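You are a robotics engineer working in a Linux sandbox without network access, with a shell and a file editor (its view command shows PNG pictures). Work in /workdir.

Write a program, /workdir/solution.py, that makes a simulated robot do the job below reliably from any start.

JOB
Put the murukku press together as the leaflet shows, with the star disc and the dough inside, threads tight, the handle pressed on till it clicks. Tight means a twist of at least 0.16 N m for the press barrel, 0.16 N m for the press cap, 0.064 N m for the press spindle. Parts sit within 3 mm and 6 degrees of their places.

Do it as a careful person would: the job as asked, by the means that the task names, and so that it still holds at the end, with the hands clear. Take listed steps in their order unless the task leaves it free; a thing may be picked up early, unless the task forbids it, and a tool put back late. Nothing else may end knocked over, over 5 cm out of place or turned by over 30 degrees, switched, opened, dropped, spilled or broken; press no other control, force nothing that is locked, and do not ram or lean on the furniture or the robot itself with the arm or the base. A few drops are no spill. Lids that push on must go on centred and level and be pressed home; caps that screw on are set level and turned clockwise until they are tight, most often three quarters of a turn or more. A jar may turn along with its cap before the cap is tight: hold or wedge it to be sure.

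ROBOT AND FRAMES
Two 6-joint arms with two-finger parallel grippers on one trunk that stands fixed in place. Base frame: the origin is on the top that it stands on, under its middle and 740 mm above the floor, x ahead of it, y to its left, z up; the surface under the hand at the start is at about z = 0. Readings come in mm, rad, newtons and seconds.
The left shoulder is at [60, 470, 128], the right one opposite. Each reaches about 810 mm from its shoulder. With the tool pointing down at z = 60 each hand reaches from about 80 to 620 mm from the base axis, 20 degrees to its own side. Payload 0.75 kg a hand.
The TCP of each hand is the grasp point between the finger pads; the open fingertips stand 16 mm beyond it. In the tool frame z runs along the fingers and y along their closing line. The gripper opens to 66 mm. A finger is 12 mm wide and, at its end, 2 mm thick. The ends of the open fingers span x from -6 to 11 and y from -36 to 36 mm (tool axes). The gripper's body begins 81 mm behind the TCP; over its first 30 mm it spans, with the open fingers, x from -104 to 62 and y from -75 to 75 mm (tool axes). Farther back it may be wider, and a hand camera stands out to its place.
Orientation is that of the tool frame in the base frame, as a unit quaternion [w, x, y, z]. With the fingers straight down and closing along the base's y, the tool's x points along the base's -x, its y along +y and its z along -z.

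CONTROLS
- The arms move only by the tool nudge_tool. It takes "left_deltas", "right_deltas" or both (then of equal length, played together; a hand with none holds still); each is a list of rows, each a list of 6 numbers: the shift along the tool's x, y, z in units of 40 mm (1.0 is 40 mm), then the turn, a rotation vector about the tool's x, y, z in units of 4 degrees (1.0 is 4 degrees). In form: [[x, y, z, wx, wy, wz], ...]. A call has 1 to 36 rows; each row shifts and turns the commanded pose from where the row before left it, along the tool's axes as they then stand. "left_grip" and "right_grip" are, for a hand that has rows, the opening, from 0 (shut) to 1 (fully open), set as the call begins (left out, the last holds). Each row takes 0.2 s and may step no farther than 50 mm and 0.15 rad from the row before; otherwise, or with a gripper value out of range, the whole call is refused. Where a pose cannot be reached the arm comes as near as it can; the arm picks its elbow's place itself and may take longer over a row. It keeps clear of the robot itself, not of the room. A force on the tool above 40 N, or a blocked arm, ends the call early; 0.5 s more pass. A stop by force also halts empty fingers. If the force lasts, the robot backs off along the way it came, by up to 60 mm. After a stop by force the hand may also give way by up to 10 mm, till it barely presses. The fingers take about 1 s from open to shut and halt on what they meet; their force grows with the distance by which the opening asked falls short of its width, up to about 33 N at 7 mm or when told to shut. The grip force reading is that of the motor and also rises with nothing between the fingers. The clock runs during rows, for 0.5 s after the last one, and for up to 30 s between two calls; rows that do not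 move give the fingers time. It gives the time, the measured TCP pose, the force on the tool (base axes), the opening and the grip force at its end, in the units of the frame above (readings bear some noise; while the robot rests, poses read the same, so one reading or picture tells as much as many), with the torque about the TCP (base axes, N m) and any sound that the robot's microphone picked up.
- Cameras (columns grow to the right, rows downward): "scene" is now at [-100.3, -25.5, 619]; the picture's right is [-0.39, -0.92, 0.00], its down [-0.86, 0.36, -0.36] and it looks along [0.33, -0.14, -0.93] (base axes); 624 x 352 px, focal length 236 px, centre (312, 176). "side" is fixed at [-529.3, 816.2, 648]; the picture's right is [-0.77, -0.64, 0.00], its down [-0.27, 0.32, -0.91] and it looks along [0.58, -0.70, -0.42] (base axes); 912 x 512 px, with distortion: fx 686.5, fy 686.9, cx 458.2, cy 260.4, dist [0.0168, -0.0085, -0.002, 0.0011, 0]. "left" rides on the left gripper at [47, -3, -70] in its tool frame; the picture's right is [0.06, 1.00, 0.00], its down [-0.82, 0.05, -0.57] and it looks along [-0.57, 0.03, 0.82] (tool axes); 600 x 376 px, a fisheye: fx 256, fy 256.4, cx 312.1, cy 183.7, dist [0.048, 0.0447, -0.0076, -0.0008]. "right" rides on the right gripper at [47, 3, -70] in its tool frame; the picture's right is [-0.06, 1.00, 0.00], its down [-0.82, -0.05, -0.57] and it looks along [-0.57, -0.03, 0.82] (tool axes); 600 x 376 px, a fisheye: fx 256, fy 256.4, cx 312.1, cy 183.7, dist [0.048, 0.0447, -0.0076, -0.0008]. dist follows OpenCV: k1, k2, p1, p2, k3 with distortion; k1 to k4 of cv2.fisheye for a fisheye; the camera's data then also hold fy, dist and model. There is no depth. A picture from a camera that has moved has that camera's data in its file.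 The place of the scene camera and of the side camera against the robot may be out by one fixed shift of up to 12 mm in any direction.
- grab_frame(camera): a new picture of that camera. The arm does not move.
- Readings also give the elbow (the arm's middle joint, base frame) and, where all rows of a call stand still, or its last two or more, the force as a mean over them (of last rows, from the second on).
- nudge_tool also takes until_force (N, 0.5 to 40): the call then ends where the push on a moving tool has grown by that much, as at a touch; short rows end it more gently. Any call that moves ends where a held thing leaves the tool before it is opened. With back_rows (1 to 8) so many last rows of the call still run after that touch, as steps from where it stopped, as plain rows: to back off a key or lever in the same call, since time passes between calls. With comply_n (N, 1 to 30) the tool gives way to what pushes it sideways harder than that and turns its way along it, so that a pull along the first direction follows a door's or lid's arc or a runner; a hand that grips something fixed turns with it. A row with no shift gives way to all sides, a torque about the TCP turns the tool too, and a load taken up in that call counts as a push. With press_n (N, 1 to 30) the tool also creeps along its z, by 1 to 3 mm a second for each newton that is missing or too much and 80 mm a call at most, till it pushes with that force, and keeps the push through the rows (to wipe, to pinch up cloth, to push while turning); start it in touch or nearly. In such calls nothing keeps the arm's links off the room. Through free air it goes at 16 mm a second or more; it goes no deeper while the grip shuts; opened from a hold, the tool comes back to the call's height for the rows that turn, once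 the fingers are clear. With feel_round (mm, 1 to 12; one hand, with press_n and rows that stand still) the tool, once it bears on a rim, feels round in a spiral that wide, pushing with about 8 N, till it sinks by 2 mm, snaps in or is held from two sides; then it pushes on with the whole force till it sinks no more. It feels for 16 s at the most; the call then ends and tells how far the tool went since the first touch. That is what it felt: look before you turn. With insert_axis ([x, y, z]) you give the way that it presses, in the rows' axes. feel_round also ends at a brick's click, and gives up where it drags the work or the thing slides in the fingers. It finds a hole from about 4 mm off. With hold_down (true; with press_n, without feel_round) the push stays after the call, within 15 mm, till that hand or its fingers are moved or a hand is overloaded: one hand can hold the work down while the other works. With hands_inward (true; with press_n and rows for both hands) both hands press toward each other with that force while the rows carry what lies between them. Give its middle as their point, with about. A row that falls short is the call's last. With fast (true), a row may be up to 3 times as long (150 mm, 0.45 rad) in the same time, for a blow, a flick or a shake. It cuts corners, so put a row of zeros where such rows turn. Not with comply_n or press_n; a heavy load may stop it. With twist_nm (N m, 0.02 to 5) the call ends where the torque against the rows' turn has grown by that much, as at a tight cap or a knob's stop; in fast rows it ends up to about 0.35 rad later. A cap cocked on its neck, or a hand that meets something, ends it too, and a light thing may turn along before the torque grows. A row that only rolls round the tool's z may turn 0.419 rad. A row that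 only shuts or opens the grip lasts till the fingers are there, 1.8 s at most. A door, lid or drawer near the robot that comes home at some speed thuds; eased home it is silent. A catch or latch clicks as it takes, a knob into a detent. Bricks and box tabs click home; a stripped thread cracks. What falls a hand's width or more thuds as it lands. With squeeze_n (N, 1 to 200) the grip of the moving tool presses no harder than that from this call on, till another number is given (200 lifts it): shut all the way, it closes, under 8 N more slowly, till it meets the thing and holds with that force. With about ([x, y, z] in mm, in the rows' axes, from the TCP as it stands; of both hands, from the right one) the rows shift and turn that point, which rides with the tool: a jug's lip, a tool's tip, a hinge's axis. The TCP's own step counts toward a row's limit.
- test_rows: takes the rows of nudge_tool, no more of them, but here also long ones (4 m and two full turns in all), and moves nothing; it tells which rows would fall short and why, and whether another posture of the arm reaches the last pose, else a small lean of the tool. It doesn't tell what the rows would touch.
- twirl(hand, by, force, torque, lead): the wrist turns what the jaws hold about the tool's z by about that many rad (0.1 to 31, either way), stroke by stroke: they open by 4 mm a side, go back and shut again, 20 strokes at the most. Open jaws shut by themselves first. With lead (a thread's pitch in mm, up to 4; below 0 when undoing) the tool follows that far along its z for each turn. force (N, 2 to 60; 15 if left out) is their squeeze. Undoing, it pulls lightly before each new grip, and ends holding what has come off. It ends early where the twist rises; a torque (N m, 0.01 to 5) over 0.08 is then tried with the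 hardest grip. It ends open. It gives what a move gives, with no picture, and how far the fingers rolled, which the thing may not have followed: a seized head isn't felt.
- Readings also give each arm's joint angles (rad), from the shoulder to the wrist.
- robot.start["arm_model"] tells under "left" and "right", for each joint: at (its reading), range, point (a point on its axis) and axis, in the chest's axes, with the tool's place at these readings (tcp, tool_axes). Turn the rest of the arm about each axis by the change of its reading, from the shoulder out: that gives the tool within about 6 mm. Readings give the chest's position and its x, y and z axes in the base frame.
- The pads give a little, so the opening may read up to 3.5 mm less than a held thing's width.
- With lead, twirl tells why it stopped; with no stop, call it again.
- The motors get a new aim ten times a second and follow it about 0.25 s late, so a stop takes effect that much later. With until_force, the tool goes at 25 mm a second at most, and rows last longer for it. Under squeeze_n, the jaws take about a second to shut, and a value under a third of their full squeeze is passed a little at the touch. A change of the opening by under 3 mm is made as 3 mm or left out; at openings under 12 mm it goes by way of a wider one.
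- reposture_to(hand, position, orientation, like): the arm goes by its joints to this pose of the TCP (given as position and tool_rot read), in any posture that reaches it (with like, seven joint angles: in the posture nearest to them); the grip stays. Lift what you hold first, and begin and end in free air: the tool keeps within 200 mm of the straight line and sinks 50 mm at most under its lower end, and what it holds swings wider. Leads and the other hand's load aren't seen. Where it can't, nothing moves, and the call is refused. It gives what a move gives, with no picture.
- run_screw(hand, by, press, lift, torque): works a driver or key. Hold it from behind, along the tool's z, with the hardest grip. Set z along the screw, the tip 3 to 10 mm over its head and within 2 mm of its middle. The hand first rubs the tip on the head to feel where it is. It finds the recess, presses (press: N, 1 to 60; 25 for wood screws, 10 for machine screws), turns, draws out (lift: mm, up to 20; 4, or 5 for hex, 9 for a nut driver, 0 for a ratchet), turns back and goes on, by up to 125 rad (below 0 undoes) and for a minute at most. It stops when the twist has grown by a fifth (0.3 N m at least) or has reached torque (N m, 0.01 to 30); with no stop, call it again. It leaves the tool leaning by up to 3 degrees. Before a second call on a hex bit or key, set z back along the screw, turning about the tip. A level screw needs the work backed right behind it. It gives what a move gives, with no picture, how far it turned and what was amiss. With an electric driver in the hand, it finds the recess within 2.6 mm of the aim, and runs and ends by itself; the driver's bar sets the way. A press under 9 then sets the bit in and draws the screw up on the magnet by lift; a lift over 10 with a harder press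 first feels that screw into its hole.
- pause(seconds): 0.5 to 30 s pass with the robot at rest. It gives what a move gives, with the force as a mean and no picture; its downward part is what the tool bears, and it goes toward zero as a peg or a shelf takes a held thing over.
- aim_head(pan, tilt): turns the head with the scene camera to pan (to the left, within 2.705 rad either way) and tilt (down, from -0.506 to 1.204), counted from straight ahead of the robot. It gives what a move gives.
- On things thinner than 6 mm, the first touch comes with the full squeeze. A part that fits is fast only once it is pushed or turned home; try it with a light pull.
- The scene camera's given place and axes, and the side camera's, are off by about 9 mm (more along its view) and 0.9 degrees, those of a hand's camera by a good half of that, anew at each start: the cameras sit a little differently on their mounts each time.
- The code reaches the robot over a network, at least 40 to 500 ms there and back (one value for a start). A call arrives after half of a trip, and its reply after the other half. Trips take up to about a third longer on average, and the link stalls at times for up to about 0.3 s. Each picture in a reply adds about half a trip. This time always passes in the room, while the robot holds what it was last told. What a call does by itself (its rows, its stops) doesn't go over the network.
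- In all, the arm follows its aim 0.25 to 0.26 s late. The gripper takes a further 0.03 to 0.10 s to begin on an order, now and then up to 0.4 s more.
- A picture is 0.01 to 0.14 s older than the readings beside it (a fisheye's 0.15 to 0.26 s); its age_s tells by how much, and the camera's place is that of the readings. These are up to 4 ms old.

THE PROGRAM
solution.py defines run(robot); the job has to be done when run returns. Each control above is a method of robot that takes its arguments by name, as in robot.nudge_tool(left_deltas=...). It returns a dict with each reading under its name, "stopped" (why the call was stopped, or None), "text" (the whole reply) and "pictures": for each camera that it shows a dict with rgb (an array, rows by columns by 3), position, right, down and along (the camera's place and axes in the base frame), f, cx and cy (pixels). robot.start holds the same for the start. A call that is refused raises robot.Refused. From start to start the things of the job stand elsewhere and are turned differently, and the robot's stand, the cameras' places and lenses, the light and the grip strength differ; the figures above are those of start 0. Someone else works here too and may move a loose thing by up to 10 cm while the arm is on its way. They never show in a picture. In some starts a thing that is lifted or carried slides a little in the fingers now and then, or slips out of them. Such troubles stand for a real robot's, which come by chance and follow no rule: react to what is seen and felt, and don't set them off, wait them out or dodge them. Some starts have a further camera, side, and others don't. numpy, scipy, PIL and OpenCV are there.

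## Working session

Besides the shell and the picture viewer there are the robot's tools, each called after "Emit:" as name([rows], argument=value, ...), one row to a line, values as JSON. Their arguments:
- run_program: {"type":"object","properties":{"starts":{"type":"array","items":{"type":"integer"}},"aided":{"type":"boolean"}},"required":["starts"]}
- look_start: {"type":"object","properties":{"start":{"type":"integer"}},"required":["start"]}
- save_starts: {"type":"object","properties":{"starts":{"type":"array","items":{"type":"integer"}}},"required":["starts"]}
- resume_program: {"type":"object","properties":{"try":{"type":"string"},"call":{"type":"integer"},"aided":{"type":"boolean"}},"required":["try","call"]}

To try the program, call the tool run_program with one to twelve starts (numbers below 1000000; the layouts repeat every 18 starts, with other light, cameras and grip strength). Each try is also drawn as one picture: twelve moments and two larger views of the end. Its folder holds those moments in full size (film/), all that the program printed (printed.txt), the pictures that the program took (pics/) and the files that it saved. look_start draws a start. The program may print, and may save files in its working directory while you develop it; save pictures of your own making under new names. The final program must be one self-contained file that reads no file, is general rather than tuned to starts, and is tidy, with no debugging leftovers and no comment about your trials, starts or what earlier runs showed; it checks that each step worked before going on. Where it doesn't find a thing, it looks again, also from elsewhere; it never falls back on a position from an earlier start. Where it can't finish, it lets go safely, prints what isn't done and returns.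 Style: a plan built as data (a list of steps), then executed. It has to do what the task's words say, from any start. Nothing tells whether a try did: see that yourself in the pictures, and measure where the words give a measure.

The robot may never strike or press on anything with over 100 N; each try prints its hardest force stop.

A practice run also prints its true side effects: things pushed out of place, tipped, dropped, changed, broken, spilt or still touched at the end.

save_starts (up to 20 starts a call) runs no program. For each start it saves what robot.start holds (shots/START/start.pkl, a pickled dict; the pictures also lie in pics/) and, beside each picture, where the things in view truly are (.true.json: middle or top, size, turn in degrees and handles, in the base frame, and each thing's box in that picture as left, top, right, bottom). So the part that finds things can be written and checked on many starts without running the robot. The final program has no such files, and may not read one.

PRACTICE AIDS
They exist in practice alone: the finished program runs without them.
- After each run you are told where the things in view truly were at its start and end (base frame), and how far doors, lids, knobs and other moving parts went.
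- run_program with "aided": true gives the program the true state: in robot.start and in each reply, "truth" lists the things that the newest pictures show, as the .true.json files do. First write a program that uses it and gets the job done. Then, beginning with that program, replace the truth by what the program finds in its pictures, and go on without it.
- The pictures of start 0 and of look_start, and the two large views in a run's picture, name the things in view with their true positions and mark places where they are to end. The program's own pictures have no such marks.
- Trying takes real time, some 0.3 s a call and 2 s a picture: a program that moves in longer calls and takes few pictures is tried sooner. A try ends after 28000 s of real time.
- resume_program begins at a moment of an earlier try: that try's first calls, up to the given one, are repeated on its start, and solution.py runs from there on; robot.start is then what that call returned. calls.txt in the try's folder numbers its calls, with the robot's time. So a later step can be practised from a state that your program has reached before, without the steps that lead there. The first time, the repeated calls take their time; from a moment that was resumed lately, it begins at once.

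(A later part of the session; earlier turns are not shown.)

```bash
cd /workdir && cat src/50_world.py src/60_arm.py
```

```text
class Links:
    """The chain of one arm, with estimated errors of its joint readings and of its base."""

    JOINTS = [0, 1, 3, 4, 5, 6]

    def __init__(self, belief, model, chest):
        self.belief = belief
        self.block = belief.add(np.r_[np.array([1.5, 0.9, 0.9, 3, 2.2, 2.4]) * DEG, 6, 6, 6])
        self.zero, self.limits, points, axes = (np.array(model[key])[self.JOINTS]
                                                for key in ("at", "range", "point", "axis"))
        self.points, self.axes = points + chest, unit(axes)
        self.tool = Pose(model["tcp"] + chest, Rotation.from_matrix(np.transpose(model["tool_axes"])).as_matrix())
        self.read = self.zero

    @property
    def offsets(self):
        return self.belief.x[self.block][:6]

    @property
    def shift(self):
        return self.belief.x[self.block][6:]

    def forward(self, angles):
        """The tool's pose, and a point on each joint's axis, and the axes, without any errors."""
        link, points, axes = Pose(), [], []
        for point, axis, angle in zip(self.points, self.axes, angles - self.zero):
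            points.append(link @ point)
            axes.append(link.R @ axis)
            turn = rot(axis * angle)
            link = link @ Pose(point - turn @ point, turn)
        return link @ self.tool, np.array(points), np.array(axes)

    def rates(self, angles):
        tool, points, axes = self.forward(angles)
        return tool, np.vstack([np.cross(axes, tool.p - points).T, axes.T])

    def inverse(self, pose, angles):
        """Joint angles for a pose, near to the given ones; None if it is out of reach."""
        weights = np.repeat([1, 200], 3)
        for _ in range(40):
            tool, J = self.rates(angles)
            J, miss = J * weights[:, None], tool.step_to(pose) * weights
            if norm(miss) < 0.003:
                return angles
            step = np.linalg.solve(J.T @ J + np.eye(6), J.T @ miss)
            angles = angles + step / max(1, abs(step).max() / 0.5)
        return None

    @property
    def pose(self):
        return self.forward(self.read + self.offsets)[0].shifted(self.shift)

    def jacobian(self):
        _, points, axes = self.forward(self.read + self.offsets)
        J = self.belief.jacobian()
        J[:, self.block] = np.c_[np.vstack([np.cross(points + self.shift, axes).T, axes.T]), np.eye(6, 3)]
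        return J

    def body(self, angles):
        """Base, upper arm and forearm as solids in the base frame."""
        points = self.forward(angles)[1] + self.shift
        solids = [Tube(0, 105, 0, 25, Pose(points[0] * (1, 1, 0))), Tube(0, 70, 0, 150, Pose(points[0] * (1, 1, 0)))]
        for a, b in ((points[1], points[2]), (points[2], points[4])):
            turn = Rotation.align_vectors([b - a], [EZ])[0].as_matrix()
            solids.append(Tube(0, 40, -20, norm(b - a) + 20, Pose(a, turn)))
        return Shape(0, solids)


class Hand(Frame):
    """The tool's true frame. Its own correction is the play that differs from pose to pose."""

    PLAY = spread(0.9, tilt=0.25)

    def __init__(self, belief, side, start):
        self.side = side
        self.links = Links(belief, start["arm_model"][side], np.array(start["chest position"]))
        super().__init__(belief, Pose(), self.PLAY, self.links)
        self.width, self.held = 66.0, None
        self.take_readings(start)
        mount = self.links.forward(self.links.read)[0].inv() @ Picture(side, start["pictures"][side]).given
        self.camera = Frame(belief, mount, spread(5, tilt=0.6), self)
        self.fingers = Thing(belief, "fingers", None)
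        self.fingers.put(Pose(), spread(0.15), self)
        self.camera_checked = False

    def take_readings(self, reply):
        links = self.links
        w, x, y, z = reply[self.side + "_tool_rot"]
        read = Pose(reply[self.side + "_position"], Rotation.from_quat([x, y, z, w]).as_matrix())
        angles = np.array(reply[self.side + "_joint angles"])[links.JOINTS]
        # The position is given more finely than the joint angles.
        tool, J = links.rates(angles)
        weights = np.repeat([1 / 0.08, 1 / 0.0008], 3)
        J, miss = J * weights[:, None], tool.step_to(read) * weights
        angles = angles + np.linalg.solve(J.T @ J + np.eye(6) / 0.0004 ** 2, J.T @ miss)
        keep = np.exp(-max(norm(angles - links.read) - 0.003, 0) / 0.6)
        self.fade(keep, self.PLAY * np.sqrt(1 - keep ** 2))
        links.read, self.width = angles, reply[self.side + "_width"]


class World:
    """Where everything is, as far as the pictures tell."""

    def __init__(self, start):
        self.belief = Belief()
        self.hands = {side: Hand(self.belief, side, start) for side in SIDE}
        self.scene = Frame(self.belief, Picture("scene", start["pictures"]["scene"]).given, spread(12, tilt=0.9))
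        self.things = {name: Thing(self.belief, name, shape) for name, shape in SHAPES.items()}
        self.table_colours = {}

    def __getitem__(self, name):
        return self.things[name]

    def known(self):
        return [thing for thing in self.things.values() if thing.base]

    def camera(self, picture):
        return self.scene if picture.camera == "scene" else self.hands[picture.camera].camera

    def blockers(self, picture):
        blockers = [(thing.shape, thing.pose) for thing in self.known() if thing.visible] + [(MAST, Pose())]
        for hand in self.hands.values():
            blockers.append((hand.links.body(hand.links.read + hand.links.offsets), Pose()))
            if hand.side != picture.camera:
                blockers.append((hand_shape(round(hand.width)), hand.pose))
        return blockers

    def press(self):
        """The names of the parts that have been put together so far."""
        return ["ring"] + [thing.name for thing in self.known() if thing.parent is self["ring"]]

    def standing(self, but=()):
        held = [hand.held for hand in self.hands.values()]
        return [(MAST, Pose())] + [(thing.shape, thing.pose) for thing in self.known()
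                                   if thing not in held and thing.name not in but]

    def obstacles(self, hand, but=()):
        """What a hand has to keep clear of."""
        other = self.hands["left" if hand.side == "right" else "right"]
        return self.standing(but) + [
            (hand_shape(round(other.width)), other.pose),
            (other.links.body(other.links.read + other.links.offsets), Pose()),
            (Shape(0, hand.links.body(hand.links.read).solids[:2]), Pose())]

    def develop(self, camera, data):
        """Make a Picture; a hand's own fingers first tell how its camera sits, then are left out."""
        picture = Picture(camera, data, self.table_colours.get(camera))
        self.table_colours[camera] = picture.table_colour
        hand = self.hands.get(camera)
        if hand:
            if not hand.camera_checked and hand.width > 64 and not hand.held:
                hand.fingers.shape = open_fingers(hand.width)
                hand.camera_checked = bool(self.fit(picture, [hand.fingers], blockers=[]))
            for outline in finger_outlines(hand.width + 2 * bool(hand.held)):
                picture.blank(hand.camera.own.local(outline))
        return picture

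    def fit(self, picture, things=None, blockers=None):
        """Correct the belief by a picture. Gives the things that it confirms."""
        belief, camera = self.belief, self.camera(picture)
        blockers = self.blockers(picture) if blockers is None else blockers
        prior = belief.x.copy(), belief.P.copy()
        things = things or [thing for thing in self.known() if thing.visible and thing.shape.outlines]
        sights = [Sight(thing, picture, camera, blockers) for thing in things]
        sights = [sight for sight in sights if sight.coverage > 0.25 and len(sight.X) >= 10]
        self.expected = [sight.thing for sight in sights]
        found = []
        for thing in [sight.thing for sight in sorted(sights, key=lambda s: -s.coverage * len(s.X))]:
            sight = Sight(thing, picture, camera, blockers)
            if sight.coverage < 0.2:
                continue
            J = thing.relative(camera)
            step = sight.search(J @ belief.P @ J.T)
            if sight.colour_match(step[None]) + sight.edge_match(step[None]) > MATCH:
                belief.update([sight.rough_evidence(step)])
                found.append(thing)
        while True:
            sights = [Sight(thing, picture, camera, blockers) for thing in found]
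            sights = [sight for sight in sights if len(sight.X) >= 10]
            for reach in (4, 3, 2, 2, 2):
                belief.update([sight.edge_evidence(reach) for sight in sights], prior)
            found = [sight.thing for sight in sights if sight.fitting > FITTING]
            if len(found) == len(sights):
                self.sights = sights
                return found

    def discover(self, name, picture, height=0.0, centre=(180, 0), reach=480, yaws=None):
        """Seek a thing that stands upright somewhere round a centre. Tells if it was found."""
        thing, camera = self[name], self.camera(picture)
        shape, eye = thing.shape, camera.pose
        blockers = [b for b in self.blockers(picture) if b[0] is not shape]
        pitch = 6 if norm(shape.patches[0][1]).max() > 80 else 3
        spots = lattice(*[np.arange(c - reach, c + reach, pitch) for c in centre[:2]], [height])
        spots = spots[(norm(spots[:, :2] - centre[:2]) < reach) & picture.over_table(picture.project(eye.local(spots)))]
        for other, at in blockers:
            spots = spots[other.distance(at.local(spots + 3 * EZ)) > -1] if height == 0 else spots
        if yaws is None:
            yaws = np.arange(-90, 90, 7.5) * DEG if shape.period else [0.0]
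        candidates = []
        for yaw in yaws:
            left, merit = spots, np.zeros(len(spots))
            for material, points in shape.patches if thing.as_found else shape.own:
                points = points[::1 + len(points) // 9] @ rot(yaw * EZ).T
                pixels = picture.project(eye.local(left)[:, None] + points @ eye.R)
                merit = merit + np.log(0.1 + picture.sample(picture.material(material), pixels).mean(1))
                keep = np.argsort(-merit)[:max(300, (merit > merit.max(initial=-9) - 0.9).sum())]
                left, merit = left[keep], merit[keep]
            candidates += [(m, upright(p, yaw)) for m, p in zip(merit[:150], left)]
        tried, results = [], []
        doubt = spread(5, 1, 0.3, 6 if shape.period else 0)
        for _, pose in sorted(candidates, key=lambda c: -c[0]):
            if len(tried) < 6 and all(norm(pose.p - other) > 20 for other in tried):
                tried.append(pose.p)
                sight = Sight(thing, picture, camera, blockers, pose)
                if sight.coverage > 0.3:
                    step = sight.search(np.diag(doubt ** 2))
                    merit = (sight.colour_match(step[None]) + sight.edge_match(step[None]))[0]
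                    results.append((merit, pose @ Pose().moved(step)))
        self.results = results
        if not results or max(r[0] for r in results) < (DISCOVER if shape.outlines else 0.5):
            return False
        pose = max(results, key=lambda r: r[0])[1]
        thing.put(upright((*pose.p[:2], height), pose.yaw), spread(40, 0.3, 0.2, 10 if shape.period else 0))
        thing.observe(camera, eye.inv() @ thing.pose, spread(4, 50, 30, 3))
        return True

    def take_stock(self, picture):
        """Seek all things that have not been found yet."""
        for name in ("leaflet", "disc holder", "spindle holder", "ring", "cap", "piston", "barrel", "dough",
                     "saucer", "disc", "handle"):
            support, height = STANDS_ON.get(name, (None, 0))
            if self[name].base is None and (support is None or self[support].base):
                near = dict(centre=self[support].pose.p, reach=110) if support else {}
                self.discover(name, picture, height, **near)
        holder, handle = self["spindle holder"], self["handle"]
        if self["spindle"].base is None and handle.base:
            if holder.pose.local(handle.pose.p)[0] < 0:
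                holder.base = holder.base @ upright((0, 0, 0), np.pi)
            self["spindle"].put(Pose((-75, 0, 12)), spread(1.5, 0.5, 0.7, 0), holder)
            self["spindle"].attach(self.belief)


STANDS_ON = {"disc": ("disc holder", 26), "handle": ("spindle holder", 12), "dough": (None, 5)}
MATCH, FITTING, DISCOVER = 0.8, 0.35, 1.15
# ---------------------------------------------------------------------------------------------
# Motion
# ---------------------------------------------------------------------------------------------

def row(a, b):
    """The nudge_tool row from one commanded pose to the next."""
    step = a.step_to(b)
    return [float(v) for v in np.r_[step[:3] @ a.R / 40, step[3:] @ a.R / (4 * DEG)]]


def eased(length, pace):
    """Shares of a way, row by row, that begin and end gently."""
    count = int(np.ceil(length / pace * np.pi / 2)) + 1
    return (1 - np.cos(np.pi * np.arange(1, count + 1) / count)) / 2


class Arm:
    """Moves one hand to true poses.

    A joint rests off its command by gravity and friction. That lag, after turning up and after
    turning down, is added to the command; what remains is corrected from the readings.
    """

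    LAG = np.array([[-5.5, 3, 4, -2, -1.5, -3.5], [5.5, 0, 17, 2, 1.5, 3.5]]) / 1000
    LAG_PER_METRE = np.outer([10, 55], np.eye(6)[1]) / 1000
    STIFFNESS = np.array([43, 265, 227, 10, 37, 10]) * 1000
    LARGE = np.arange(6) < 3

    def __init__(self, robot, world, side):
        self.robot, self.world, self.side = robot, world, side
        self.hand = world.hands[side]
        self.links = self.hand.links
        self.clockwise = np.sign(self.links.axes[5] @ self.links.tool.R[:, 2])
        self.reply = robot.start
        self.lose_step()

    def lag(self, angles):
        points = self.links.forward(angles)[1]
        return self.LAG + self.LAG_PER_METRE * norm((points[4] - points[1])[:2]) / 1000

    def lose_step(self):
        """The command has been set to the measured pose; the next free moves show it more exactly."""
        self.command = self.links.read - np.clip(0, *self.lag(self.links.read))

    def send(self, commands, **options):
        """Play joint commands as rows; tells why they were stopped, if so."""
        poses = [self.links.forward(command)[0] for command in [self.command, *commands]]
        rows, self.command = [row(a, b) for a, b in zip(poses, poses[1:])], commands[-1]
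        for first in range(0, len(rows), 36):
            self.reply = self.robot.nudge_tool(**{self.side + "_deltas": rows[first:first + 36]}, **options)
            for hand in self.world.hands.values():
                hand.take_readings(self.reply)
            if self.reply["stopped"]:
                self.lose_step()
                return self.reply["stopped"]
        return None

    def angles_for(self, pose, near=None):
        """The joint readings at which the tool truly has this pose, or None."""
        links = self.links
        near = links.read if near is None else near
        angles = links.inverse((pose @ self.hand.own.inv()).shifted(-links.shift), near + links.offsets)
        if angles is None:
            return None
        angles = angles - links.offsets
        inside = (angles > links.limits[:, 0] + 0.05) & (angles < links.limits[:, 1] - 0.05)
        return angles if inside.all() and angles[2] > 0.28 else None

    def posture_for(self, pose):
        """As angles_for, but starting afresh from the plain elbow-up posture."""
        dx, dy = (pose.p - 200 * pose.R[:, 2] - self.links.points[0])[:2]
        waist = np.arctan2(dy, dx) * self.links.axes[0, 2]
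        guess = np.array([waist, 0.1, 1.5, 0, 1.5, 0])
        guess[5] = (self.links.forward(guess)[0].step_to(pose)[3:] @ self.links.forward(guess)[2][5])
        return self.angles_for(pose, guess)

    def pose_at(self, angles):
        return self.links.forward(angles + self.links.offsets)[0].shifted(self.links.shift) @ self.hand.own

    def drive(self, path, free=True):
        """Go through a list of joint readings. Unless free, something may hold the tool back."""
        links, commands = self.links, [self.command]
        start = turned_at = links.read
        way = np.zeros(6)
        for angles in path:
            turning = abs(angles - turned_at) > 0.0008
            way[turning] = np.sign(angles - turned_at)[turning]
            turned_at = np.where(turning, angles, turned_at)
            up, down = self.lag(angles)
            commands.append(np.where(way > 0, angles - up, np.where(way < 0, angles - down, commands[-1])))
        if free:
            # Left at the verge of sliding, the large joints would creep on.
            commands += [commands[-1]] * 2 + [np.where(self.LARGE, angles - (up + down) / 2, commands[-1])]
        stopped = self.send(commands[1:])
        if free and not stopped:
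            miss = links.read - path[-1]
            trust = np.where((abs(links.read - start) > 0.03) | (abs(miss) > 0.012), 0.85, 0.6)
            self.command = self.command + miss * trust * (way != 0)
        return stopped

    def press(self, force, rows=3):
        """Bear down where the tool is, with no push to any side."""
        angles = self.links.read
        (up, down), J = self.lag(angles), self.links.rates(angles)[1]
        wrench = np.r_[self.reply[self.side + "_force"], 1000 * np.array(self.reply[self.side + "_torque"])]
        goal = angles - (up + down) / 2
        goal[1:3] = (self.command + wrench @ J / self.STIFFNESS)[1:3]
        goal[1] += (force > 0 and wrench[2] < 2) * (down - up)[1] / 2
        goal -= force * J[2] / self.STIFFNESS
        rows = max(rows, int(norm(goal - self.command) / 0.03))
        return self.send([*np.linspace(self.command, goal, rows + 1)[1:], goal, goal])

    def turn(self, angle, pace, sink=0.0, **options):
        """Roll the tool clockwise and lower it by sink on the way."""
        change = np.zeros(6)
        change[1], change[5] = -sink / self.links.rates(self.links.read)[1][2, 1], self.clockwise * angle
        count = int(np.ceil(abs(angle) / pace))
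        return self.send(np.linspace(self.command, self.command + change, count + 1)[1:], **options)

    def slide(self, goal, pace=12, free=True):
        """Go straight to a pose."""
        start = self.hand.pose
        step, path = start.step_to(goal), [self.links.read]
        for share in eased(max(norm(step[:3]), norm(step[3:]) * pace / 0.11), pace):
            path.append(self.angles_for(start.moved(step * share), path[-1]))
            if path[-1] is None:
                raise Failed(f"the {self.side} arm cannot reach {goal.p.round()}")
        return self.drive(path[1:], free)

    def settle(self, goal, within=0.8, tip=(0, 0, 0), height=1.5):
        """Bring the tool, or a point that rides with it, to a pose closely. Gives the miss."""
        for attempt in range(7):
            pose = self.hand.pose
            step, lever = pose.step_to(goal), pose.R @ tip
            miss = step[:3] + np.cross(step[3:], lever)
            slack = 1 + attempt / 4
            coarse = (abs(miss[2]) > height * slack or norm(miss[:2]) > 3.5 * slack
                      or norm(step[3:5]) > 1.2 * DEG * slack)
            turned = abs(step[5]) > 1.2 * DEG
            if attempt == 6 or not (coarse or turned or norm(miss[:2]) > within):
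                return miss
            # The large joints stick, so the wrist takes over what is too fine for them.
            J = self.links.rates(self.links.read + self.links.offsets)[1]
            J[:3] += np.cross(J[3:].T, lever).T
            weights = np.array([1, 1, 0.7, 40, 40, 20])
            J, wanted = J * weights[:, None], np.r_[miss, step[3:]] * weights
            turn = np.linalg.solve(J.T @ J + np.eye(6), J.T @ wanted)
            used = abs(turn) > np.array([3, 3, 3, 0, 0, 12]) / 1000
            used &= coarse | ~self.LARGE
            turn[:] = 0
            turn[used] = np.linalg.solve(J[:, used].T @ J[:, used] + np.eye(used.sum()), J[:, used].T @ wanted)
            self.drive([self.links.read + turn * share for share in eased(norm(miss), 6)])

    def reach(self, goal, within=0.8, pace=12, **tolerances):
        self.slide(goal, pace)
        return self.settle(goal, within, **tolerances)

    def grip(self, width, squeeze=200):
        self.send([self.command], **{self.side + "_grip": min(width / 66, 1.0), "squeeze_n": squeeze})
        self.send([self.command] * 2)
        return self.hand.width

    def clearance(self, angles, obstacles, width=None):
        """Least distance of hand, forearm and load from the obstacles and the table."""
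        hand, pose = self.hand, self.pose_at(angles)
        points = pose @ hand_shape(round(hand.width if width is None else width)).surface
        joints = self.links.forward(angles + self.links.offsets)[1] + self.links.shift
        forearm = np.linspace(joints[2], joints[4], 10)[:, None] + 35 * np.vstack([np.eye(3), -np.eye(3)])
        points = np.vstack([points, *forearm])
        if hand.held:
            points = np.vstack([points, pose @ hand.held.own @ hand.held.shape.surface])
        return min([points[:, 2].min()] + [shape.gap(at.local(points)) for shape, at in obstacles])

    def between(self, a, b):
        """Joint readings row by row from a to b."""
        poses = [self.links.forward(a + (b - a) * share)[0] for share in np.linspace(0, 1, 5)]
        steps = np.array([p.step_to(q) for p, q in zip(poses, poses[1:])])
        length = 4 * max(norm(steps[:, :3]).max() / 32, norm(steps[:, 3:]).max() / 0.125)
        return [a + (b - a) * share for share in eased(length, 1)]

    def travel(self, goal, but=(), margin=15):
        """Go to joint readings by the lowest route that keeps clear of everything."""
        obstacles, start = self.world.obstacles(self.hand, but), self.links.read

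        def over(angles, rise):
            return angles if rise == 0 else self.angles_for(self.pose_at(angles).raised(rise), angles)

        nodes = {(end, rise): over(angles, rise) for end, angles in (("start", start), ("goal", goal))
                 for rise in (0, 25, 55, 90, 130, 180)}
        for x, y, z in itertools.product((130, 220), (130, 270), (170, 260)):
            via = self.posture_for(hand_at((x, SIDE[self.side] * y, z), -SIDE[self.side] * np.pi / 2))
            nodes["via", x, y, z] = None if via is None else np.r_[via[:5], (start[5] + goal[5]) / 2]
        places = {key: self.pose_at(angles).p for key, angles in nodes.items() if angles is not None}
        ups, downs, vias = ([key for key in places if key[0] == kind] for kind in ("start", "goal", "via"))
        routes = [list(dict.fromkeys([("start", 0), up, *via, down, ("goal", 0)]))
                  for up in ups for down in downs for via in [()] + [(v,) for v in vias]]
        routes.sort(key=lambda route: sum(norm(places[a] - places[b]) + 30 for a, b in zip(route, route[1:])))
        ends = {key: self.clearance(nodes[key], obstacles) for key in (("start", 0), ("goal", 0))}

        @functools.lru_cache(maxsize=None)
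        def lack(a, b):
            """How much a leg comes nearer than it should; close to a tight end less is asked."""
            worst = 0.0
            for angles in self.between(nodes[a], nodes[b])[::-1]:
                place = self.pose_at(angles).p
                asked = min([margin] + [gap - 2 + 0.2 * norm(place - places[key]) for key, gap in ends.items()])
                worst = max(worst, asked - self.clearance(angles, obstacles))
                if worst > 0.6 * margin:
                    break
            return worst

        for allowed in (0, 0.3 * margin, 0.6 * margin):
            for route in routes:
                legs = list(zip(route, route[1:]))
                if all(lack(a, b) <= allowed for a, b in legs):
                    return self.drive([angles for a, b in legs for angles in self.between(nodes[a], nodes[b])])
        raise Failed(f"no clear way for the {self.side} hand to {places['goal', 0].round()}")
```

```bash
cd /workdir && cat src/70_job.py dev/hook.py dev/e5.py dev/e6.py
```

```text
# ---------------------------------------------------------------------------------------------
# Skills
# ---------------------------------------------------------------------------------------------

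class Part(typing.NamedTuple):
    """How a part is handled. Heights in the press are those of its underside over the table."""

    side: str           # the hand that fetches it
    grasp: float        # height of the TCP over its underside
    width: float
    squeeze: float
    lift: float         # straight up, to get it off where it stands
    support: str        # what it goes into or onto
    entry: float        # height at which it meets the support
    rest: float         # height at which it is let go, or begins to turn
    home: float         # height at the end
    twist: float = 0.0  # N m that its thread is tightened with


PARTS = {
    "ring": Part("right", 19, 60, 200, 15, "", 0, 0, 0),
    "disc": Part("left", 10, 49, 15, 18, "ring", 23, 23, 4),
    "barrel": Part("left", 95, 50, 200, 15, "ring", 15, 11, 7, 0.25),
    "dough": Part("left", 72, 38, 4, 20, "barrel", 112, 59, 7),
    "piston": Part("right", 36, 14, 25, 15, "barrel", 112, 81, 77),
    "cap": Part("right", 18, 57, 200, 15, "barrel", 112, 106, 102, 0.25),
    "spindle": Part("right", 86, 22, 200, 40, "cap", 128, 121, 109, 0.11),
    "handle": Part("right", 24, 17, 200, 28, "spindle", 210, 200, 197),
}
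YAWS = np.arange(-180, 180, 15) * DEG
WOUND = 2.9


class Job:
    def __init__(self, robot):
        self.robot, self.world = robot, World(robot.start)
        self.arms = {side: Arm(robot, self.world, side) for side in SIDE}
        self.wedged = False

    # Looking

    def picture(self, camera):
        return self.world.develop(camera, self.robot.grab_frame(camera=camera)["pictures"][camera])

    def look(self, camera):
        """Take a picture into the belief; gives the names of the things that it confirms."""
        return [thing.name for thing in self.world.fit(self.picture(camera))]

    def survey(self):
        picture = self.world.develop("scene", self.robot.start["pictures"]["scene"])
        self.world.take_stock(picture)
        self.world.fit(picture)
        for arm in self.arms.values():
            self.park(arm)
            self.look(arm.side)
        self.look("scene")
        for side in ("right", "left"):
            arm, sign = self.arms[side], SIDE[side]
            poses = [hand_at((170, sign * 130, 190), -sign * yaw * DEG) for yaw in (100, 120, 140)]
            arm.travel(arm.posture_for(self.best_posture(arm, poses, rises=[0])))
            self.look(side)
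            if side == "right":
                self.park(arm)

    # Getting about

    def best_posture(self, arm, poses, but=(), rises=(0, 40), width=None, roll=0.0):
        """Of some tool poses the one with the most room round it and the least way to it."""
        obstacles, rated = self.world.obstacles(arm.hand, but), []
        for pose in poses:
            postures = [arm.posture_for(pose.raised(rise)) for rise in rises]
            if all(angles is not None for angles in postures):
                room = min(arm.clearance(angles, obstacles, width) for angles in postures)
                cost = 2 * abs(postures[0][5] - roll) + abs(postures[0][5] - arm.links.read[5]) * (roll == 0)
                rated.append((min(room, 25) - cost, room, pose))
        if not rated or max(rating[1] for rating in rated) < 1:
            raise Failed(f"no room for the {arm.side} hand")
        return max(rated, key=lambda rating: rating[0])[2]

    def park(self, arm):
        sign = SIDE[arm.side]
        poses = [hand_at((x, sign * y, 230), -sign * yaw * DEG) for x, y in ((150, 270), (200, 330)) for yaw in (70, 100)]
        arm.travel(arm.posture_for(self.best_posture(arm, poses, rises=[0])))

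    # Fetching and placing

    def fetch(self, name):
        part, thing = PARTS[name], self.world[name]
        arm, opening = self.arms[part.side], min(part.width + 26, 66)
        yaws = thing.pose.yaw + np.array([0, np.pi]) if thing.shape.period else YAWS
        pose = self.best_posture(arm, [hand_at(thing.pose @ (part.grasp * EZ), yaw) for yaw in yaws],
                                 (name, "disc holder", "spindle holder", "saucer"), (0, 45), opening)
        turn = pose.yaw - thing.pose.yaw

        def goal(rise):
            yaw = thing.pose.yaw + turn if thing.shape.period else pose.yaw
            return hand_at(thing.pose @ ((part.grasp + rise) * EZ), yaw)

        arm.grip(opening)
        arm.travel(arm.posture_for(goal(45)))
        thing.loosen(spread(4, 0, 0, 3 * bool(thing.shape.period)))
        self.look(arm.side)
        arm.reach(goal(22), 1.5, height=3)
        thing.loosen(spread(1, 0))
        self.look(arm.side)
        arm.reach(goal(0), pace=8)
        thing.loosen(spread(1, 0))
        self.look(arm.side)
        arm.settle(goal(0))
        if abs(arm.grip(0, part.squeeze) - part.width + 1) > 4:
            raise Failed(f"the fingers missed the {name}")
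        thing.attach(arm.hand)
        arm.hand.held, thing.as_found = thing, False
        thing.loosen(spread(1, 0.5, 0.7, 0))
        arm.slide(arm.hand.pose.raised(part.lift), 8)
        self.look(arm.side)

    def bring(self, name):
        """Hold the part just over its place. Gives the tool's pose for any height of the part."""
        world, part, thing = self.world, PARTS[name], self.world[name]
        arm, support, ring = self.arms[part.side], world[part.support], world["ring"]

        def over(height, yaw):
            return upright((*support.top[:2], ring.pose.p[2] + height), yaw) @ thing.own.inv()

        yaws = ring.pose.yaw + np.array([0, np.pi]) if thing.shape.period else YAWS
        roll = -WOUND * arm.clockwise if name == "spindle" else 0.0
        pose = self.best_posture(arm, [over(part.entry, yaw) for yaw in yaws], PARTS, (0, 22), roll=roll)
        yaw = (pose @ thing.own).yaw
        arm.travel(arm.posture_for(over(part.entry + 22, yaw) @ Pose((-25, 0, 0))))
        thing.loosen(spread(4, 4, 2, 0), about=thing.own.inv().p)
        ring.loosen(spread(2, 0, 0, 2))
        self.look(arm.side)
        arm.reach(over(part.entry + 12, yaw), 1.2, tip=thing.own.p, height=2.5)
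        self.look(arm.side)
        arm.reach(over(part.entry + 3, yaw), pace=5, tip=thing.own.p)
        self.look(arm.side)
        arm.settle(over(part.entry + 3, yaw), tip=thing.own.p)
        return lambda height: over(height, yaw)

    def let_go(self, name, height, play, arm=None, width=None):
        """Open the fingers; the part is then expected in the press at the given height."""
        part, thing, ring = PARTS[name], self.world[name], self.world["ring"]
        arm = arm or self.arms[part.side]
        arm.grip(width or part.width + 8)
        arm.hand.held = None
        thing.put(upright(height * EZ, thing.pose.yaw - ring.pose.yaw), spread(play, 1, play, 0), ring)
        ring.loosen(spread(2, 0, 0, 2))

    def put_in(self, name):
        part, thing = PARTS[name], self.world[name]
        arm = self.arms[part.side]
        self.fetch(name)
        goal = self.bring(name)
        arm.slide(goal(part.rest), 6, free=False)
        arm.press(0)
        self.look(arm.side)
        self.let_go(name, part.home, 1.5)
        arm.slide(arm.hand.pose.raised(part.entry - part.rest + 25))
        arm.slide(arm.hand.pose @ Pose((-35, 0, 0)))
        self.look(arm.side)
        thing.visible = False

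    def set_on(self, name):
        part, thing = PARTS[name], self.world[name]
        arm = self.arms[part.side]
        self.fetch(name)
        goal = self.bring(name)
        arm.slide(goal(part.rest), 4, free=False)
        arm.press(4)
        arm.press(4)
        self.look(arm.side)

    # Screwing

    def wedge_pose(self, ring_pose):
        """Where, against the ring, the shut left fingers keep a wing from turning clockwise."""
        arm, rated = self.arms["left"], []
        obstacles = self.world.standing(self.world.press()) + [(SWEEP, ring_pose.raised(107))]
        for pose in WEDGES:
            angles = arm.posture_for(ring_pose @ pose)
            if angles is not None and arm.posture_for(withdrawn(ring_pose @ pose, 40)) is not None:
                points = ring_pose @ pose @ hand_shape(0).surface
                room = min(shape.gap(at.local(points)) for shape, at in obstacles)
                if room > 4:
                    rated.append((room - 20 * max(0.6 - angles[4], 0), pose))
        return max(rated, key=lambda rating: rating[0])[1] if rated else None

    def wedge(self):
        arm, ring = self.arms["left"], self.world["ring"]
        pose = self.wedge_pose(ring.pose)
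        if pose is None:
            raise Failed("no room to hold the ring's wing")
        arm.grip(0, 10)
        arm.travel(arm.posture_for(withdrawn(ring.pose @ pose, 40)))
        self.look("left")
        arm.reach(withdrawn(ring.pose @ pose, 15), 1.5, height=2)
        self.look("left")
        arm.reach(ring.pose @ pose, 1.2, pace=6)
        self.wedged = True

    def unwedge(self):
        arm = self.arms["left"]
        pose = arm.hand.pose
        arm.slide(withdrawn(pose, 40).shifted(8 * unit(np.cross(pose.p - self.world["ring"].pose.p, EZ))))
        self.wedged = False

    def wind_back(self, name):
        """Take a new, centred grip on a part in the press, with the wrist rolled back."""
        world, part, thing, arm = self.world, PARTS[name], self.world[name], self.arms["right"]
        angles = np.r_[arm.links.read[:5], -WOUND * arm.clockwise]
        arm.drive(arm.between(arm.links.read, angles))
        thing.loosen(spread(0.2, 1))
        world["ring"].loosen(spread(2, 0, 0, 2))
        self.look("left")
        self.look("right")
        yaw = arm.hand.pose.yaw
        arm.settle(hand_at(thing.pose @ ((part.grasp + 22) * EZ), yaw), 1.2, height=3)
        self.look("right")
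        arm.reach(hand_at(thing.pose @ (part.grasp * EZ), yaw), pace=6)
        arm.grip(0)

    def screw(self, name):
        part, thing, arm = PARTS[name], self.world[name], self.arms["right"]
        turned = 0.0
        for _ in range(8):
            if arm.hand.held is None:
                self.wind_back(name)
            arm.press(4)
            start = arm.links.read[5]
            room = WOUND - start * arm.clockwise - 0.7
            stopped = arm.turn(room, 0.15, room / np.pi, twist_nm=part.twist / 2)
            if stopped:
                arm.press(6)
                stopped = arm.turn(0.7, 0.035, twist_nm=part.twist)
            angle = (arm.links.read[5] - start) * arm.clockwise
            turned += angle
            arm.press(0)
            height = (self.world["ring"].pose.inv() @ thing.pose).p[2]
            self.let_go(name, height - (0 if arm.hand.held else angle / np.pi), 0.3, arm, 66)
            arm.slide(arm.hand.pose.raised(22), 6)
            if stopped:
                return turned


def withdrawn(pose, distance):
    return (pose @ Pose((0, 0, -distance))).raised(0.3 * distance)


def wedges():
    """Tool poses in the ring's axes, with the fingers 1.5 mm before a wing and the cameras aside."""
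    fingers, face = Shape(0, hand_shape(0).solids[:6]), lattice(np.linspace(36, 62, 8), [-4], [2, 8, 14, 20])
    for yaw, lean, roll in itertools.product((135, 150, 165, 180, 195), (44, 48), (-90, 90)):
        R = hand_at((0, 0, 0), yaw * DEG, lean * DEG).R @ rot(roll * DEG * EZ)
        pose = Pose((50, -4, 8) - R @ (3, 0, 16), R)
        while fingers.distance(pose.local(face)).min() < 1.5:
            pose = pose.shifted(-0.5 * EY)
        yield pose
        yield upright((0, 0, 0), np.pi) @ pose


WEDGES = list(wedges())
SWEEP = Shape(0, [Tube(0, norm(np.maximum(abs(box.low), abs(box.high))[:2]), -box.high[2], -box.low[2])
                  for box in hand_shape(62).solids])
import io as _io, os as _os, pickle as _pk, time as _time
_TN={'press foot ring':'ring','star disc':'disc','roll of dough':'dough','press piston':'piston','press barrel':'barrel','press cap':'cap','press spindle':'spindle','press handle':'handle','steel saucer':'saucer','spindle holder':'spindle holder','disc holder':'disc holder'}
np.set_printoptions(precision=1,suppress=True,linewidth=200)
class _P(_pk.Pickler):
    def persistent_id(s,o):
        if isinstance(o,type) and globals().get(o.__name__) is o: return ('c',o.__name__)
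        if isinstance(o,Shape): return ('s',next((k for k,v in SHAPES.items() if v is o),None))
        if isinstance(o,Sight): return ('s',None)
        if isinstance(o,Recorder): return ('r',0)
class _U(_pk.Unpickler):
    def persistent_load(s,i): return globals()[i[1]] if i[0]=='c' else SHAPES.get(i[1]) if i[0]=='s' else s.robot
def dump(o,f):
    with open(f,'wb') as h: _P(h).dump(o)
def load(f,robot=None):
    u=_U(open(f,'rb')); u.robot=robot; return u.load()
class Recorder:
    def __init__(s,robot): s.real=robot; s.start=robot.start; s.Refused=robot.Refused; s.n=0; s.truth={}; s.log=open('calls.log','w'); s.note(robot.start); s.calls=[]
    def note(s,r):
        T=r.get('truth') or []
        for t in (T['things'] if isinstance(T,dict) else T):
            if t['name'] in _TN: s.truth[_TN[t['name']]]=(s.n,t)
    def __getattr__(s,name):
        def f(**k):
            try: r=getattr(s.real,name)(**k)
            except s.Refused as e: print('REFUSED',name,e); s.log.write(f'REFUSED {name} {e}\n'); raise
            s.n+=1; s.note(r); a={kk:(len(v) if 'deltas' in kk else np.round(v,2).tolist() if isinstance(v,(list,float)) else v) for kk,v in k.items()}
            h=k.get('hand') or ('left' if 'left_deltas' in k else 'right')
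            keep={kk:v for kk,v in r.items() if kk not in('pictures','text','truth')}; s.calls.append((s.n,name,k,keep))
            known=('time_s','chest','head pan','left_','right_','left joints','right joints')
            extra=' | '.join(l for l in r['text'].split('\n') if l and not l.startswith(known)) if name!='grab_frame' else ''
            s.log.write(f"{s.n} {name} {a} t={r.get('time_s')} "+' '.join(f"{kk}={r.get(h+'_'+kk)}" for kk in ('position','force','torque','width','gripper_force') if h+'_'+kk in r)+f" {extra}\n"); s.log.flush()
            if r.get('stopped') or (extra and name!='test_rows'): print(f'   [{s.n}]',extra[:160] or r.get('stopped'))
            return r
        return f
REC=None
_fit=World.fit
def _logged_fit(self,picture,things=None,blockers=None):
    if REC is None or blockers is not None: return _fit(self,picture,things,blockers)
    _os.makedirs('looks',exist_ok=True); name=f'looks/{REC.n:03d}_{picture.camera}'
    maps,picture.maps=picture.maps,{}
    t,c=picture.tones,picture.colour; picture.tones=picture.colour=None
    dump((self,picture,things),name+'.pkl'); picture.maps,picture.tones,picture.colour=maps,t,c
    cam=self.camera(picture); before=cam.pose; found=_fit(self,picture,things,blockers); d=before.step_to(cam.pose)
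    im=cv2.resize((255*(picture.rgb[...,::-1]/255.)**.8).astype(np.uint8),None,fx=2,fy=2,interpolation=cv2.INTER_CUBIC)
    for s in self.sights:
        for u in picture.project((cam.pose.inv()@s.thing.pose)@s.X): cv2.circle(im,tuple(int(v) for v in np.round(u*2+.5)),1,(0,255,0),-1)
    cv2.imwrite(name+'.jpg',im)
    o=[]
    for s in self.sights:
        n,t=REC.truth.get(s.thing.name,(-1,None)); e=''
        if n==REC.n and 'holder' not in s.thing.name and s.thing.name!='saucer': e=str(s.thing.pose@(t['size'][2]/2*EZ)-t['centre']).replace(' ',',').replace(',,',',')
        o.append(f"{s.thing.name[:4]}{'H' if 'holder' in s.thing.name else ''}:{s.fitting:.2f}{e}")
    REC.log.write(f"   LOOK {name} d={d[:3]}{d[3:]/DEG} {' '.join(o)} MISS {[t.name for t in self.expected if t not in found]}\n"); REC.log.flush()
    return found
World.fit=_logged_fit
def say(*a):
    print(f'@{REC.n}',*a); REC.log.write('>>> '+' '.join(map(str,a))+'\n'); REC.log.flush()
def true(name):
    n,t=REC.truth.get(name,(-1,None)); return t and f"{name}@{n}{t['centre']} yaw{t['yaw']} tilt{t['tilt']} z{t['foot_top_z']}"
def checkpoint(job,label):
    dump(job,f'state_{REC.n}.pkl'); say('CHECKPOINT',label,_os.getcwd())

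def st(arm):
    r=arm.reply; s=arm.side
    return f"p={arm.hand.pose.p} roll={arm.links.read[5]:.2f} F={r[s+'_force']} Tz={r[s+'_torque'][2]} w={arm.hand.width}"
def ty(*names): return ' '.join(f"{n[:4]}@{REC.truth[n][0]} {[int(v) for v in REC.truth[n][1]['centre'][:2]]} yaw{REC.truth[n][1]['yaw']:.0f} z{REC.truth[n][1]['foot_top_z'][0]:.0f} t{REC.truth[n][1]['tilt']}" for n in names if n in REC.truth)
def _traced(name):
    f=getattr(Job,name)
    def g(self,*a,**k):
        r=f(self,*a,**k); n=a[0] if a and isinstance(a[0],str) else None; W=self.world
        e=f"est{(W['ring'].pose.inv()@W[n].pose).p} t{W[n].pose.tilt/DEG:.1f} own{W[n].own.p}" if n else ''
        say(name,n or '',r if isinstance(r,float) else '',e,'|',ty(*dict.fromkeys([n or 'ring','ring']))); return r
    setattr(Job,name,g)
for _n in ('fetch','bring','put_in','set_on','wedge','wind_back','screw'):
    if hasattr(Job,_n): _traced(_n)
def run(robot):
    global REC
    REC=robot=Recorder(robot)
    try:
        job=Job(robot); W=job.world; L,R=job.arms['left'],job.arms['right']
        job.survey(); job.put_in('disc'); job.set_on('barrel')
        L.press(0); job.let_go('barrel',11,0.3); L.slide(L.hand.pose.raised(35)); job.park(L); job.wedge()
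        R.travel(R.posture_for(job.best_posture(R,[hand_at(W['barrel'].pose@(140*EZ),y) for y in YAWS],rises=[0],roll=-2.5*R.clockwise))); job.look('right')
        R.reach(Pose(W['barrel'].pose@(103*EZ),R.hand.pose.R),1.5)
        job.screw('barrel'); R.slide(R.hand.pose.raised(35)); job.look('right'); job.park(R); job.unwedge()
        checkpoint(job,'barrel tight')
        job.put_in('dough'); job.park(L); job.put_in('piston')
        checkpoint(job,'piston in')
        job.wedge(); job.set_on('cap'); say(st(R))
        checkpoint(job,'cap set')
    finally:
        _pk.dump(REC.calls,open('calls.pkl','wb'))
def run(robot):
    global REC
    REC=robot=Recorder(robot)
    try:
        job=load('/workdir/runs/018_start1/state_398.pkl',robot); W=job.world; L,R=job.arms['left'],job.arms['right']; REC.n=398
        job.wind_back('spindle'); R.press(6); a0=R.links.read[5]; print([k for k in R.reply])
        for k in range(14):
            R.send([R.command+0.02*np.eye(6)[5]]*3); print(k,f"{R.links.read[5]-a0:.3f}",R.reply['right_torque'][2],end=' | ')
            if 'crack' in R.reply['text']: break
        job.look('right'); say(ty('spindle','cap','ring'))
    finally:
        _pk.dump(REC.calls,open('calls.pkl','wb'))
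```

```bash
cd /workdir && cat dev/lib.py dev/calib.py dev/c_spindle.py dev/t_wedge.py sheet.py; cat dev/e7.py; ls shots | head -50
```

```text
import glob,sys,pickle,json,time
for _f in sorted(glob.glob('/workdir/src/*.py')): exec(compile(open(_f).read(),_f,'exec'))
np.set_printoptions(precision=2,suppress=True,linewidth=170)
TN={'press foot ring':'ring','star disc':'disc','roll of dough':'dough','press piston':'piston','press barrel':'barrel','press cap':'cap','press spindle':'spindle','press handle':'handle','steel saucer':'saucer','spindle holder':'spindle holder','disc holder':'disc holder','murukku press leaflet':'leaflet'}
def truth(T):
    o={}
    for t in T:
        if t['name'] in TN:
            n=TN[t['name']]; p=np.array([*t['centre'][:2],t['foot_top_z'][0]]); y=t['yaw']*DEG
            if n=='leaflet': y+=np.pi/2; p=p-82*heading(y)
            o[n]=upright(p,y)
    return o
def start_truth(st):
    return truth([t for f in glob.glob(f'/workdir/shots/{st}/pics/*.true.json') for t in json.load(open(f))['things']])
def draw(W,pic,sights=None,scale=2,patches=False):
    im=cv2.resize((255*(pic.rgb[...,::-1]/255.)**.75).astype(np.uint8),None,fx=scale,fy=scale,interpolation=cv2.INTER_CUBIC)
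    for s in (W.sights if sights is None else sights):
        v=s.camera.pose.inv()@s.thing.pose
        for u in pic.project(v@s.X): cv2.circle(im,tuple(np.round((u+.5)*scale-.5).astype(int)),1,(0,255,0),-1)
        if patches:
            for k,(m,p) in enumerate(s.patches):
                for u in pic.project(v@p): cv2.circle(im,tuple(np.round((u+.5)*scale-.5).astype(int)),1,[(0,0,255),(255,0,255),(255,255,0),(0,255,255)][k%4],-1)
    return im
_h=open('/workdir/dev/hook.py').read(); exec(_h[:_h.index('REC=None')])
def look(run,n):
    """world before the fit, the picture, and the truth of that call"""
    d=glob.glob(f'/workdir/runs/{run}*')[0]; W,pic,things=load(glob.glob(f'{d}/looks/{int(n):03d}_*.pkl')[0])
    p=Picture.__new__(Picture); p.__dict__.update(pic.__dict__)
    im=p.rgb.astype(np.float32); r,g,b=np.moveaxis(cv2.GaussianBlur(im,(0,0),0.7),2,0)
    p.tones=np.dstack([(r+g+b)/3,r-b,g-(r+b)/2]); p.colour=np.dstack([np.log((r+4)/(g+4)),np.log((b+4)/(g+4)),np.log(g+4)])-p.table_colour
    return W,p
def looks(run):
    d=glob.glob(f'/workdir/runs/{run}*')[0]; return sorted((int(f.split('/')[-1].split('_')[0]),f.split('_')[-1][:-4]) for f in glob.glob(d+'/looks/*.pkl'))
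def polar(W,pic,pose,z,r0,r1,ppm=20):
    """plane z of a thing, unwrapped; the angle begins at the side away from the camera"""
    cam=W.camera(pic).pose; e=pose.local(cam.p); a=np.arctan2(e[1],e[0])+np.pi+np.linspace(0,2*np.pi,720)
    r=np.arange(r0,r1,1/ppm)[:,None]; X=np.stack([r*np.cos(a),r*np.sin(a),0*r*a+z],-1)
    im=pic.sample(pic.rgb[...,::-1].copy(),pic.project(cam.local(pose@X)),cv2.INTER_CUBIC).copy()
    for k in range(int(np.ceil(r0)),int(r1)+1):
        y=int((k-r0)*ppm); im[y:y+1,::12]=(0,255,0); cv2.putText(im,str(k),(2,y+4),0,.35,(0,255,255),1)
    return im
exec(open('/workdir/dev/lib.py').read())
from scipy.optimize import least_squares
def calibrate(views,features,x0,free_xy=True,reach=(4,3,2,2,1.5,1.5)):
    """views: (picture, camera pose, thing pose, blockers, group); features(x)->outlines, solids"""
    groups=sorted({v[4] for v in views}); x=np.r_[x0,np.zeros(2*len(groups))]; n=len(x0)
    def pts(x,v,sel=None,x_ref=None):
        pic,cam,pose,bl,g=v; k=n+2*groups.index(g); pose=pose.shifted(np.r_[x[k:k+2],0]); view=cam.inv()@pose; eye=view.inv().p
        outs,solids=features(x[:n]); sh=Shape(0,solids); R=[]
        for i,o in enumerate(outs):
            X,T=o(eye,0.01); R.append((view@X,T@view.R.T,X,i))
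        if sel is None:
            sel=[]
            for A,T,X,i in R:
                s=pic.shows(pic.project(A))&~sh.cuts(X,eye[None],0.6) if len(X) else np.zeros(0,bool)
                for o,at in bl:
                    if len(X): into=at.inv()@pose; s&=~o.cuts(into@X,(into@eye)[None])
                sel.append(s)
        return np.vstack([r[0][s] for r,s in zip(R,sel)]),np.vstack([r[1][s] for r,s in zip(R,sel)]),sel
    for L in reach:
        data=[]
        for v in views:
            A,T,sel=pts(x,v); data.append((sel,*v[0].edges(A,T,L)))
        def res(y):
            o=[]
            for v,(sel,pl,w) in zip(views,data):
                A,_,_=pts(y,v,sel); o.append((pl*A).sum(1)*256/norm(A)*np.sqrt(w))
            return np.concatenate(o+[0.3*(y[:n]-x0)])
        r=least_squares(res,x,loss='cauchy',f_scale=0.3*L); x=r.x
    ims=[]
    for v in views:
        A,T,_=pts(x,v); u=v[0].project(A); c=u.mean(0).astype(int); h=int(max(40,abs(u-c).max()+8)); sc=400/(2*h)
        im=cv2.warpAffine((255*(v[0].rgb[...,::-1]/255.)**.7).astype(np.uint8),np.array([[sc,0,200-c[0]*sc],[0,sc,200-c[1]*sc]]),(400,400),flags=cv2.INTER_CUBIC)
        for q in ((u-c)*sc+200)[::2]: cv2.circle(im,tuple(np.round(q).astype(int)),1,(0,255,0),-1)
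        ims.append(im)
    ims+=[ims[0]*0]*(-len(ims)%4); cv2.imwrite('/workdir/v/a.png',np.vstack([np.hstack(ims[k:k+4]) for k in range(0,len(ims),4)]))
    return x[:n],x[n:],np.sqrt(np.diag(np.linalg.inv(r.jac.T@r.jac)))[:n]*0.5
def view(run,n,name,pose,group=0):
    W,p=look(run,n); W.fit(p,[t for t in W.known() if t.name!=name and t.visible and t.shape.outlines])
    return p,W.camera(p).pose,pose(W),[b for b in W.blockers(p) if b[0] is not W[name].shape],group
exec(open('/workdir/dev/calib.py').read())
V=[view('017',n,'spindle',lambda W:upright((*(W['spindle holder'].pose@(-75,0,0))[:2],12)),0) for k,n in enumerate((290,294,296,303))]
def F(x):
    r,z1,z0,rt,rp,rr=x
    return [rim(r,z1),rim(r,z0),wall(r+.2,z0+1,z1-1),rim(rt,101),wall(rp,z1+1,96),wall(rr,28,z0-2)],[Tube(0,r,z0,z1),Tube(0,rp,z1,97),Tube(0,rt,97,101),Tube(0,rr,0,z0)]
print(calibrate(V,F,np.array([10.7,88,73,2.7,4,4.])))
exec(open('/workdir/dev/lib.py').read())
LAY=pickle.load(open('/workdir/dev/layouts.pkl','rb'))
S=pickle.load(open('/workdir/shots/0/start.pkl','rb'))
class Rb: start=S
def world(st,drop=()):
    job=Job(Rb()); W=job.world
    T=start_truth(st)
    for n,(p,R) in LAY[st].items():
        if n in drop: continue
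        W[n].put(T[n] if n in T and n!='leaflet' and 'holder' not in n else Pose(p+T['ring'].p-LAY[st]['ring'][0],R),spread(1))
    return job
def swept(width):
    return Shape(0,[Tube(0,norm(np.maximum(abs(b.low),abs(b.high))[:2]),-b.high[2],-b.low[2]) for b in hand_shape(width).solids])
def wedge_poses(job,arm,height):
    W=job.world; ring=W['ring']; rated=[]
    obstacles=W.obstacles(arm.hand,('ring','disc','barrel'))
    obstacles=obstacles[:-3]+obstacles[-2:]+[(swept(62),upright(ring.pose.p+height*EZ))]
    fingers=Shape(0,hand_shape(0).solids[:6]); face=lattice(np.linspace(36,62,8),[-4],[2,8,14,20])
    for wing,yaw,lean,roll in itertools.product((0,np.pi),np.arange(135,196,15)*DEG,np.array([44,48])*DEG,np.array([-90,90])*DEG):
        R=hand_at((0,0,0),yaw,lean).R@rot(roll*EZ)
        local=Pose((50,-4,8)-R@(3,0,16),R)
        while fingers.distance(local.local(face)).min()<1.5: local=local.shifted(-EY)
        local=upright((0,0,0),wing)@local; pose=ring.pose@local
        q=arm.posture_for(pose)
        if q is None or arm.posture_for((pose@Pose((0,0,-40))).raised(12)) is None: continue
        pts=pose@hand_shape(0).surface; body=pts[pose.local(pts)[:,2]<-27]
        room=min([body[:,2].min()]+[s.gap(at.local(pts)) for s,at in obstacles])
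        rated.append((min(room,18)-2*abs(q[3]),room,local,(wing,yaw/DEG,lean/DEG,roll/DEG),q))
    rated.sort(key=lambda r:-r[0])
    return rated
if __name__=='__main__':
  for st in range(18):
    job=world(st,('barrel','disc')); r=wedge_poses(job,job.arms['left'],107)
    print(st,job.world['ring'].pose.p[:2],round(job.world['ring'].pose.yaw/DEG),[(round(x[1]),np.round(x[3]).astype(int).tolist()) for x in r[:3]],r[0][4])
#!/usr/bin/env python3
"""sheet.py run n1 n2 ... [-c cols] [-s scale] [-r]: montage of look overlays (or raw pictures) into v/a.png"""
import sys,glob,cv2,numpy as np
a=sys.argv[1:]; cols,sc,raw=3,.5,False
for f in('-c','-s'):
    if f in a:
        i=a.index(f); v=float(a[i+1]); del a[i:i+2]
        if f=='-c': cols=int(v)
        else: sc=v
run=glob.glob(f'/workdir/runs/{a[0]}*')[0]; ims=[]
for n in a[1:]:
    n,_,box=n.partition('@'); f=glob.glob(f'{run}/looks/{int(n):03d}_*.jpg')[0]; im=cv2.imread(f)[:752,:1200]
    im=cv2.copyMakeBorder(im,0,752-im.shape[0],0,0,cv2.BORDER_CONSTANT)
    if box: x0,y0,x1,y1=[2*int(v) for v in box.split(',')]; im=im[y0:y1,x0:x1]
    im=cv2.resize(im,None,fx=sc,fy=sc,interpolation=cv2.INTER_AREA if sc<1 else cv2.INTER_CUBIC); cv2.putText(im,f.split('/')[-1][:-4],(4,14),0,.5,(0,255,255),1); ims.append(im)
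h,w=max(i.shape[0] for i in ims),max(i.shape[1] for i in ims)
ims=[cv2.copyMakeBorder(i,0,h-i.shape[0],0,w-i.shape[1],cv2.BORDER_CONSTANT) for i in ims]
ims+=[ims[0]*0]*(-len(ims)%cols)
cv2.imwrite('/workdir/v/a.png',np.vstack([np.hstack(ims[k:k+cols]) for k in range(0,len(ims),cols)]))
def run(robot):
    global REC
    REC=robot=Recorder(robot)
    job=Job(robot); W=job.world; L,R=job.arms['left'],job.arms['right']
    out=[]; rng=np.random.default_rng(0)
    for arm,p,yaw in ((R,(180,-300,150),1.0),(R,(110,-60,240),1.5),(L,(120,40,160),-1.5)):
        if arm is L: R.drive(R.between(R.links.read,R.posture_for(hand_at((180,-300,190),1.0))))
        arm.drive(arm.between(arm.links.read,arm.posture_for(hand_at(p,yaw))))
        c0=arm.command.copy()
        for joints,kicks in (((3,4,5),((0,1),(.010,1),(.016,1),(.016,3),(.03,1))),((0,1,2),((0,1),(.02,1),(.02,3)))):
            e=np.zeros(6); e[list(joints)]=1
            for kick,rows in kicks:
                for k in range(14):
                    c=c0+e*rng.uniform(-.006,.006,6); way=np.sign(c-arm.command); before=arm.links.read.copy()
                    arm.send([c-kick*way]*2+list(np.linspace(c-kick*way,c,rows+1)[1:])+[c])
                    out.append((arm.side,p,joints,kick,rows,way,c,before,arm.links.read.copy()))
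            arm.send([c0]*2)
    _pk.dump(out,open('kicks.pkl','wb'))
0
1
10
11
12
13
14
15
16
17
2
3
4
5
6
7
8
9
```

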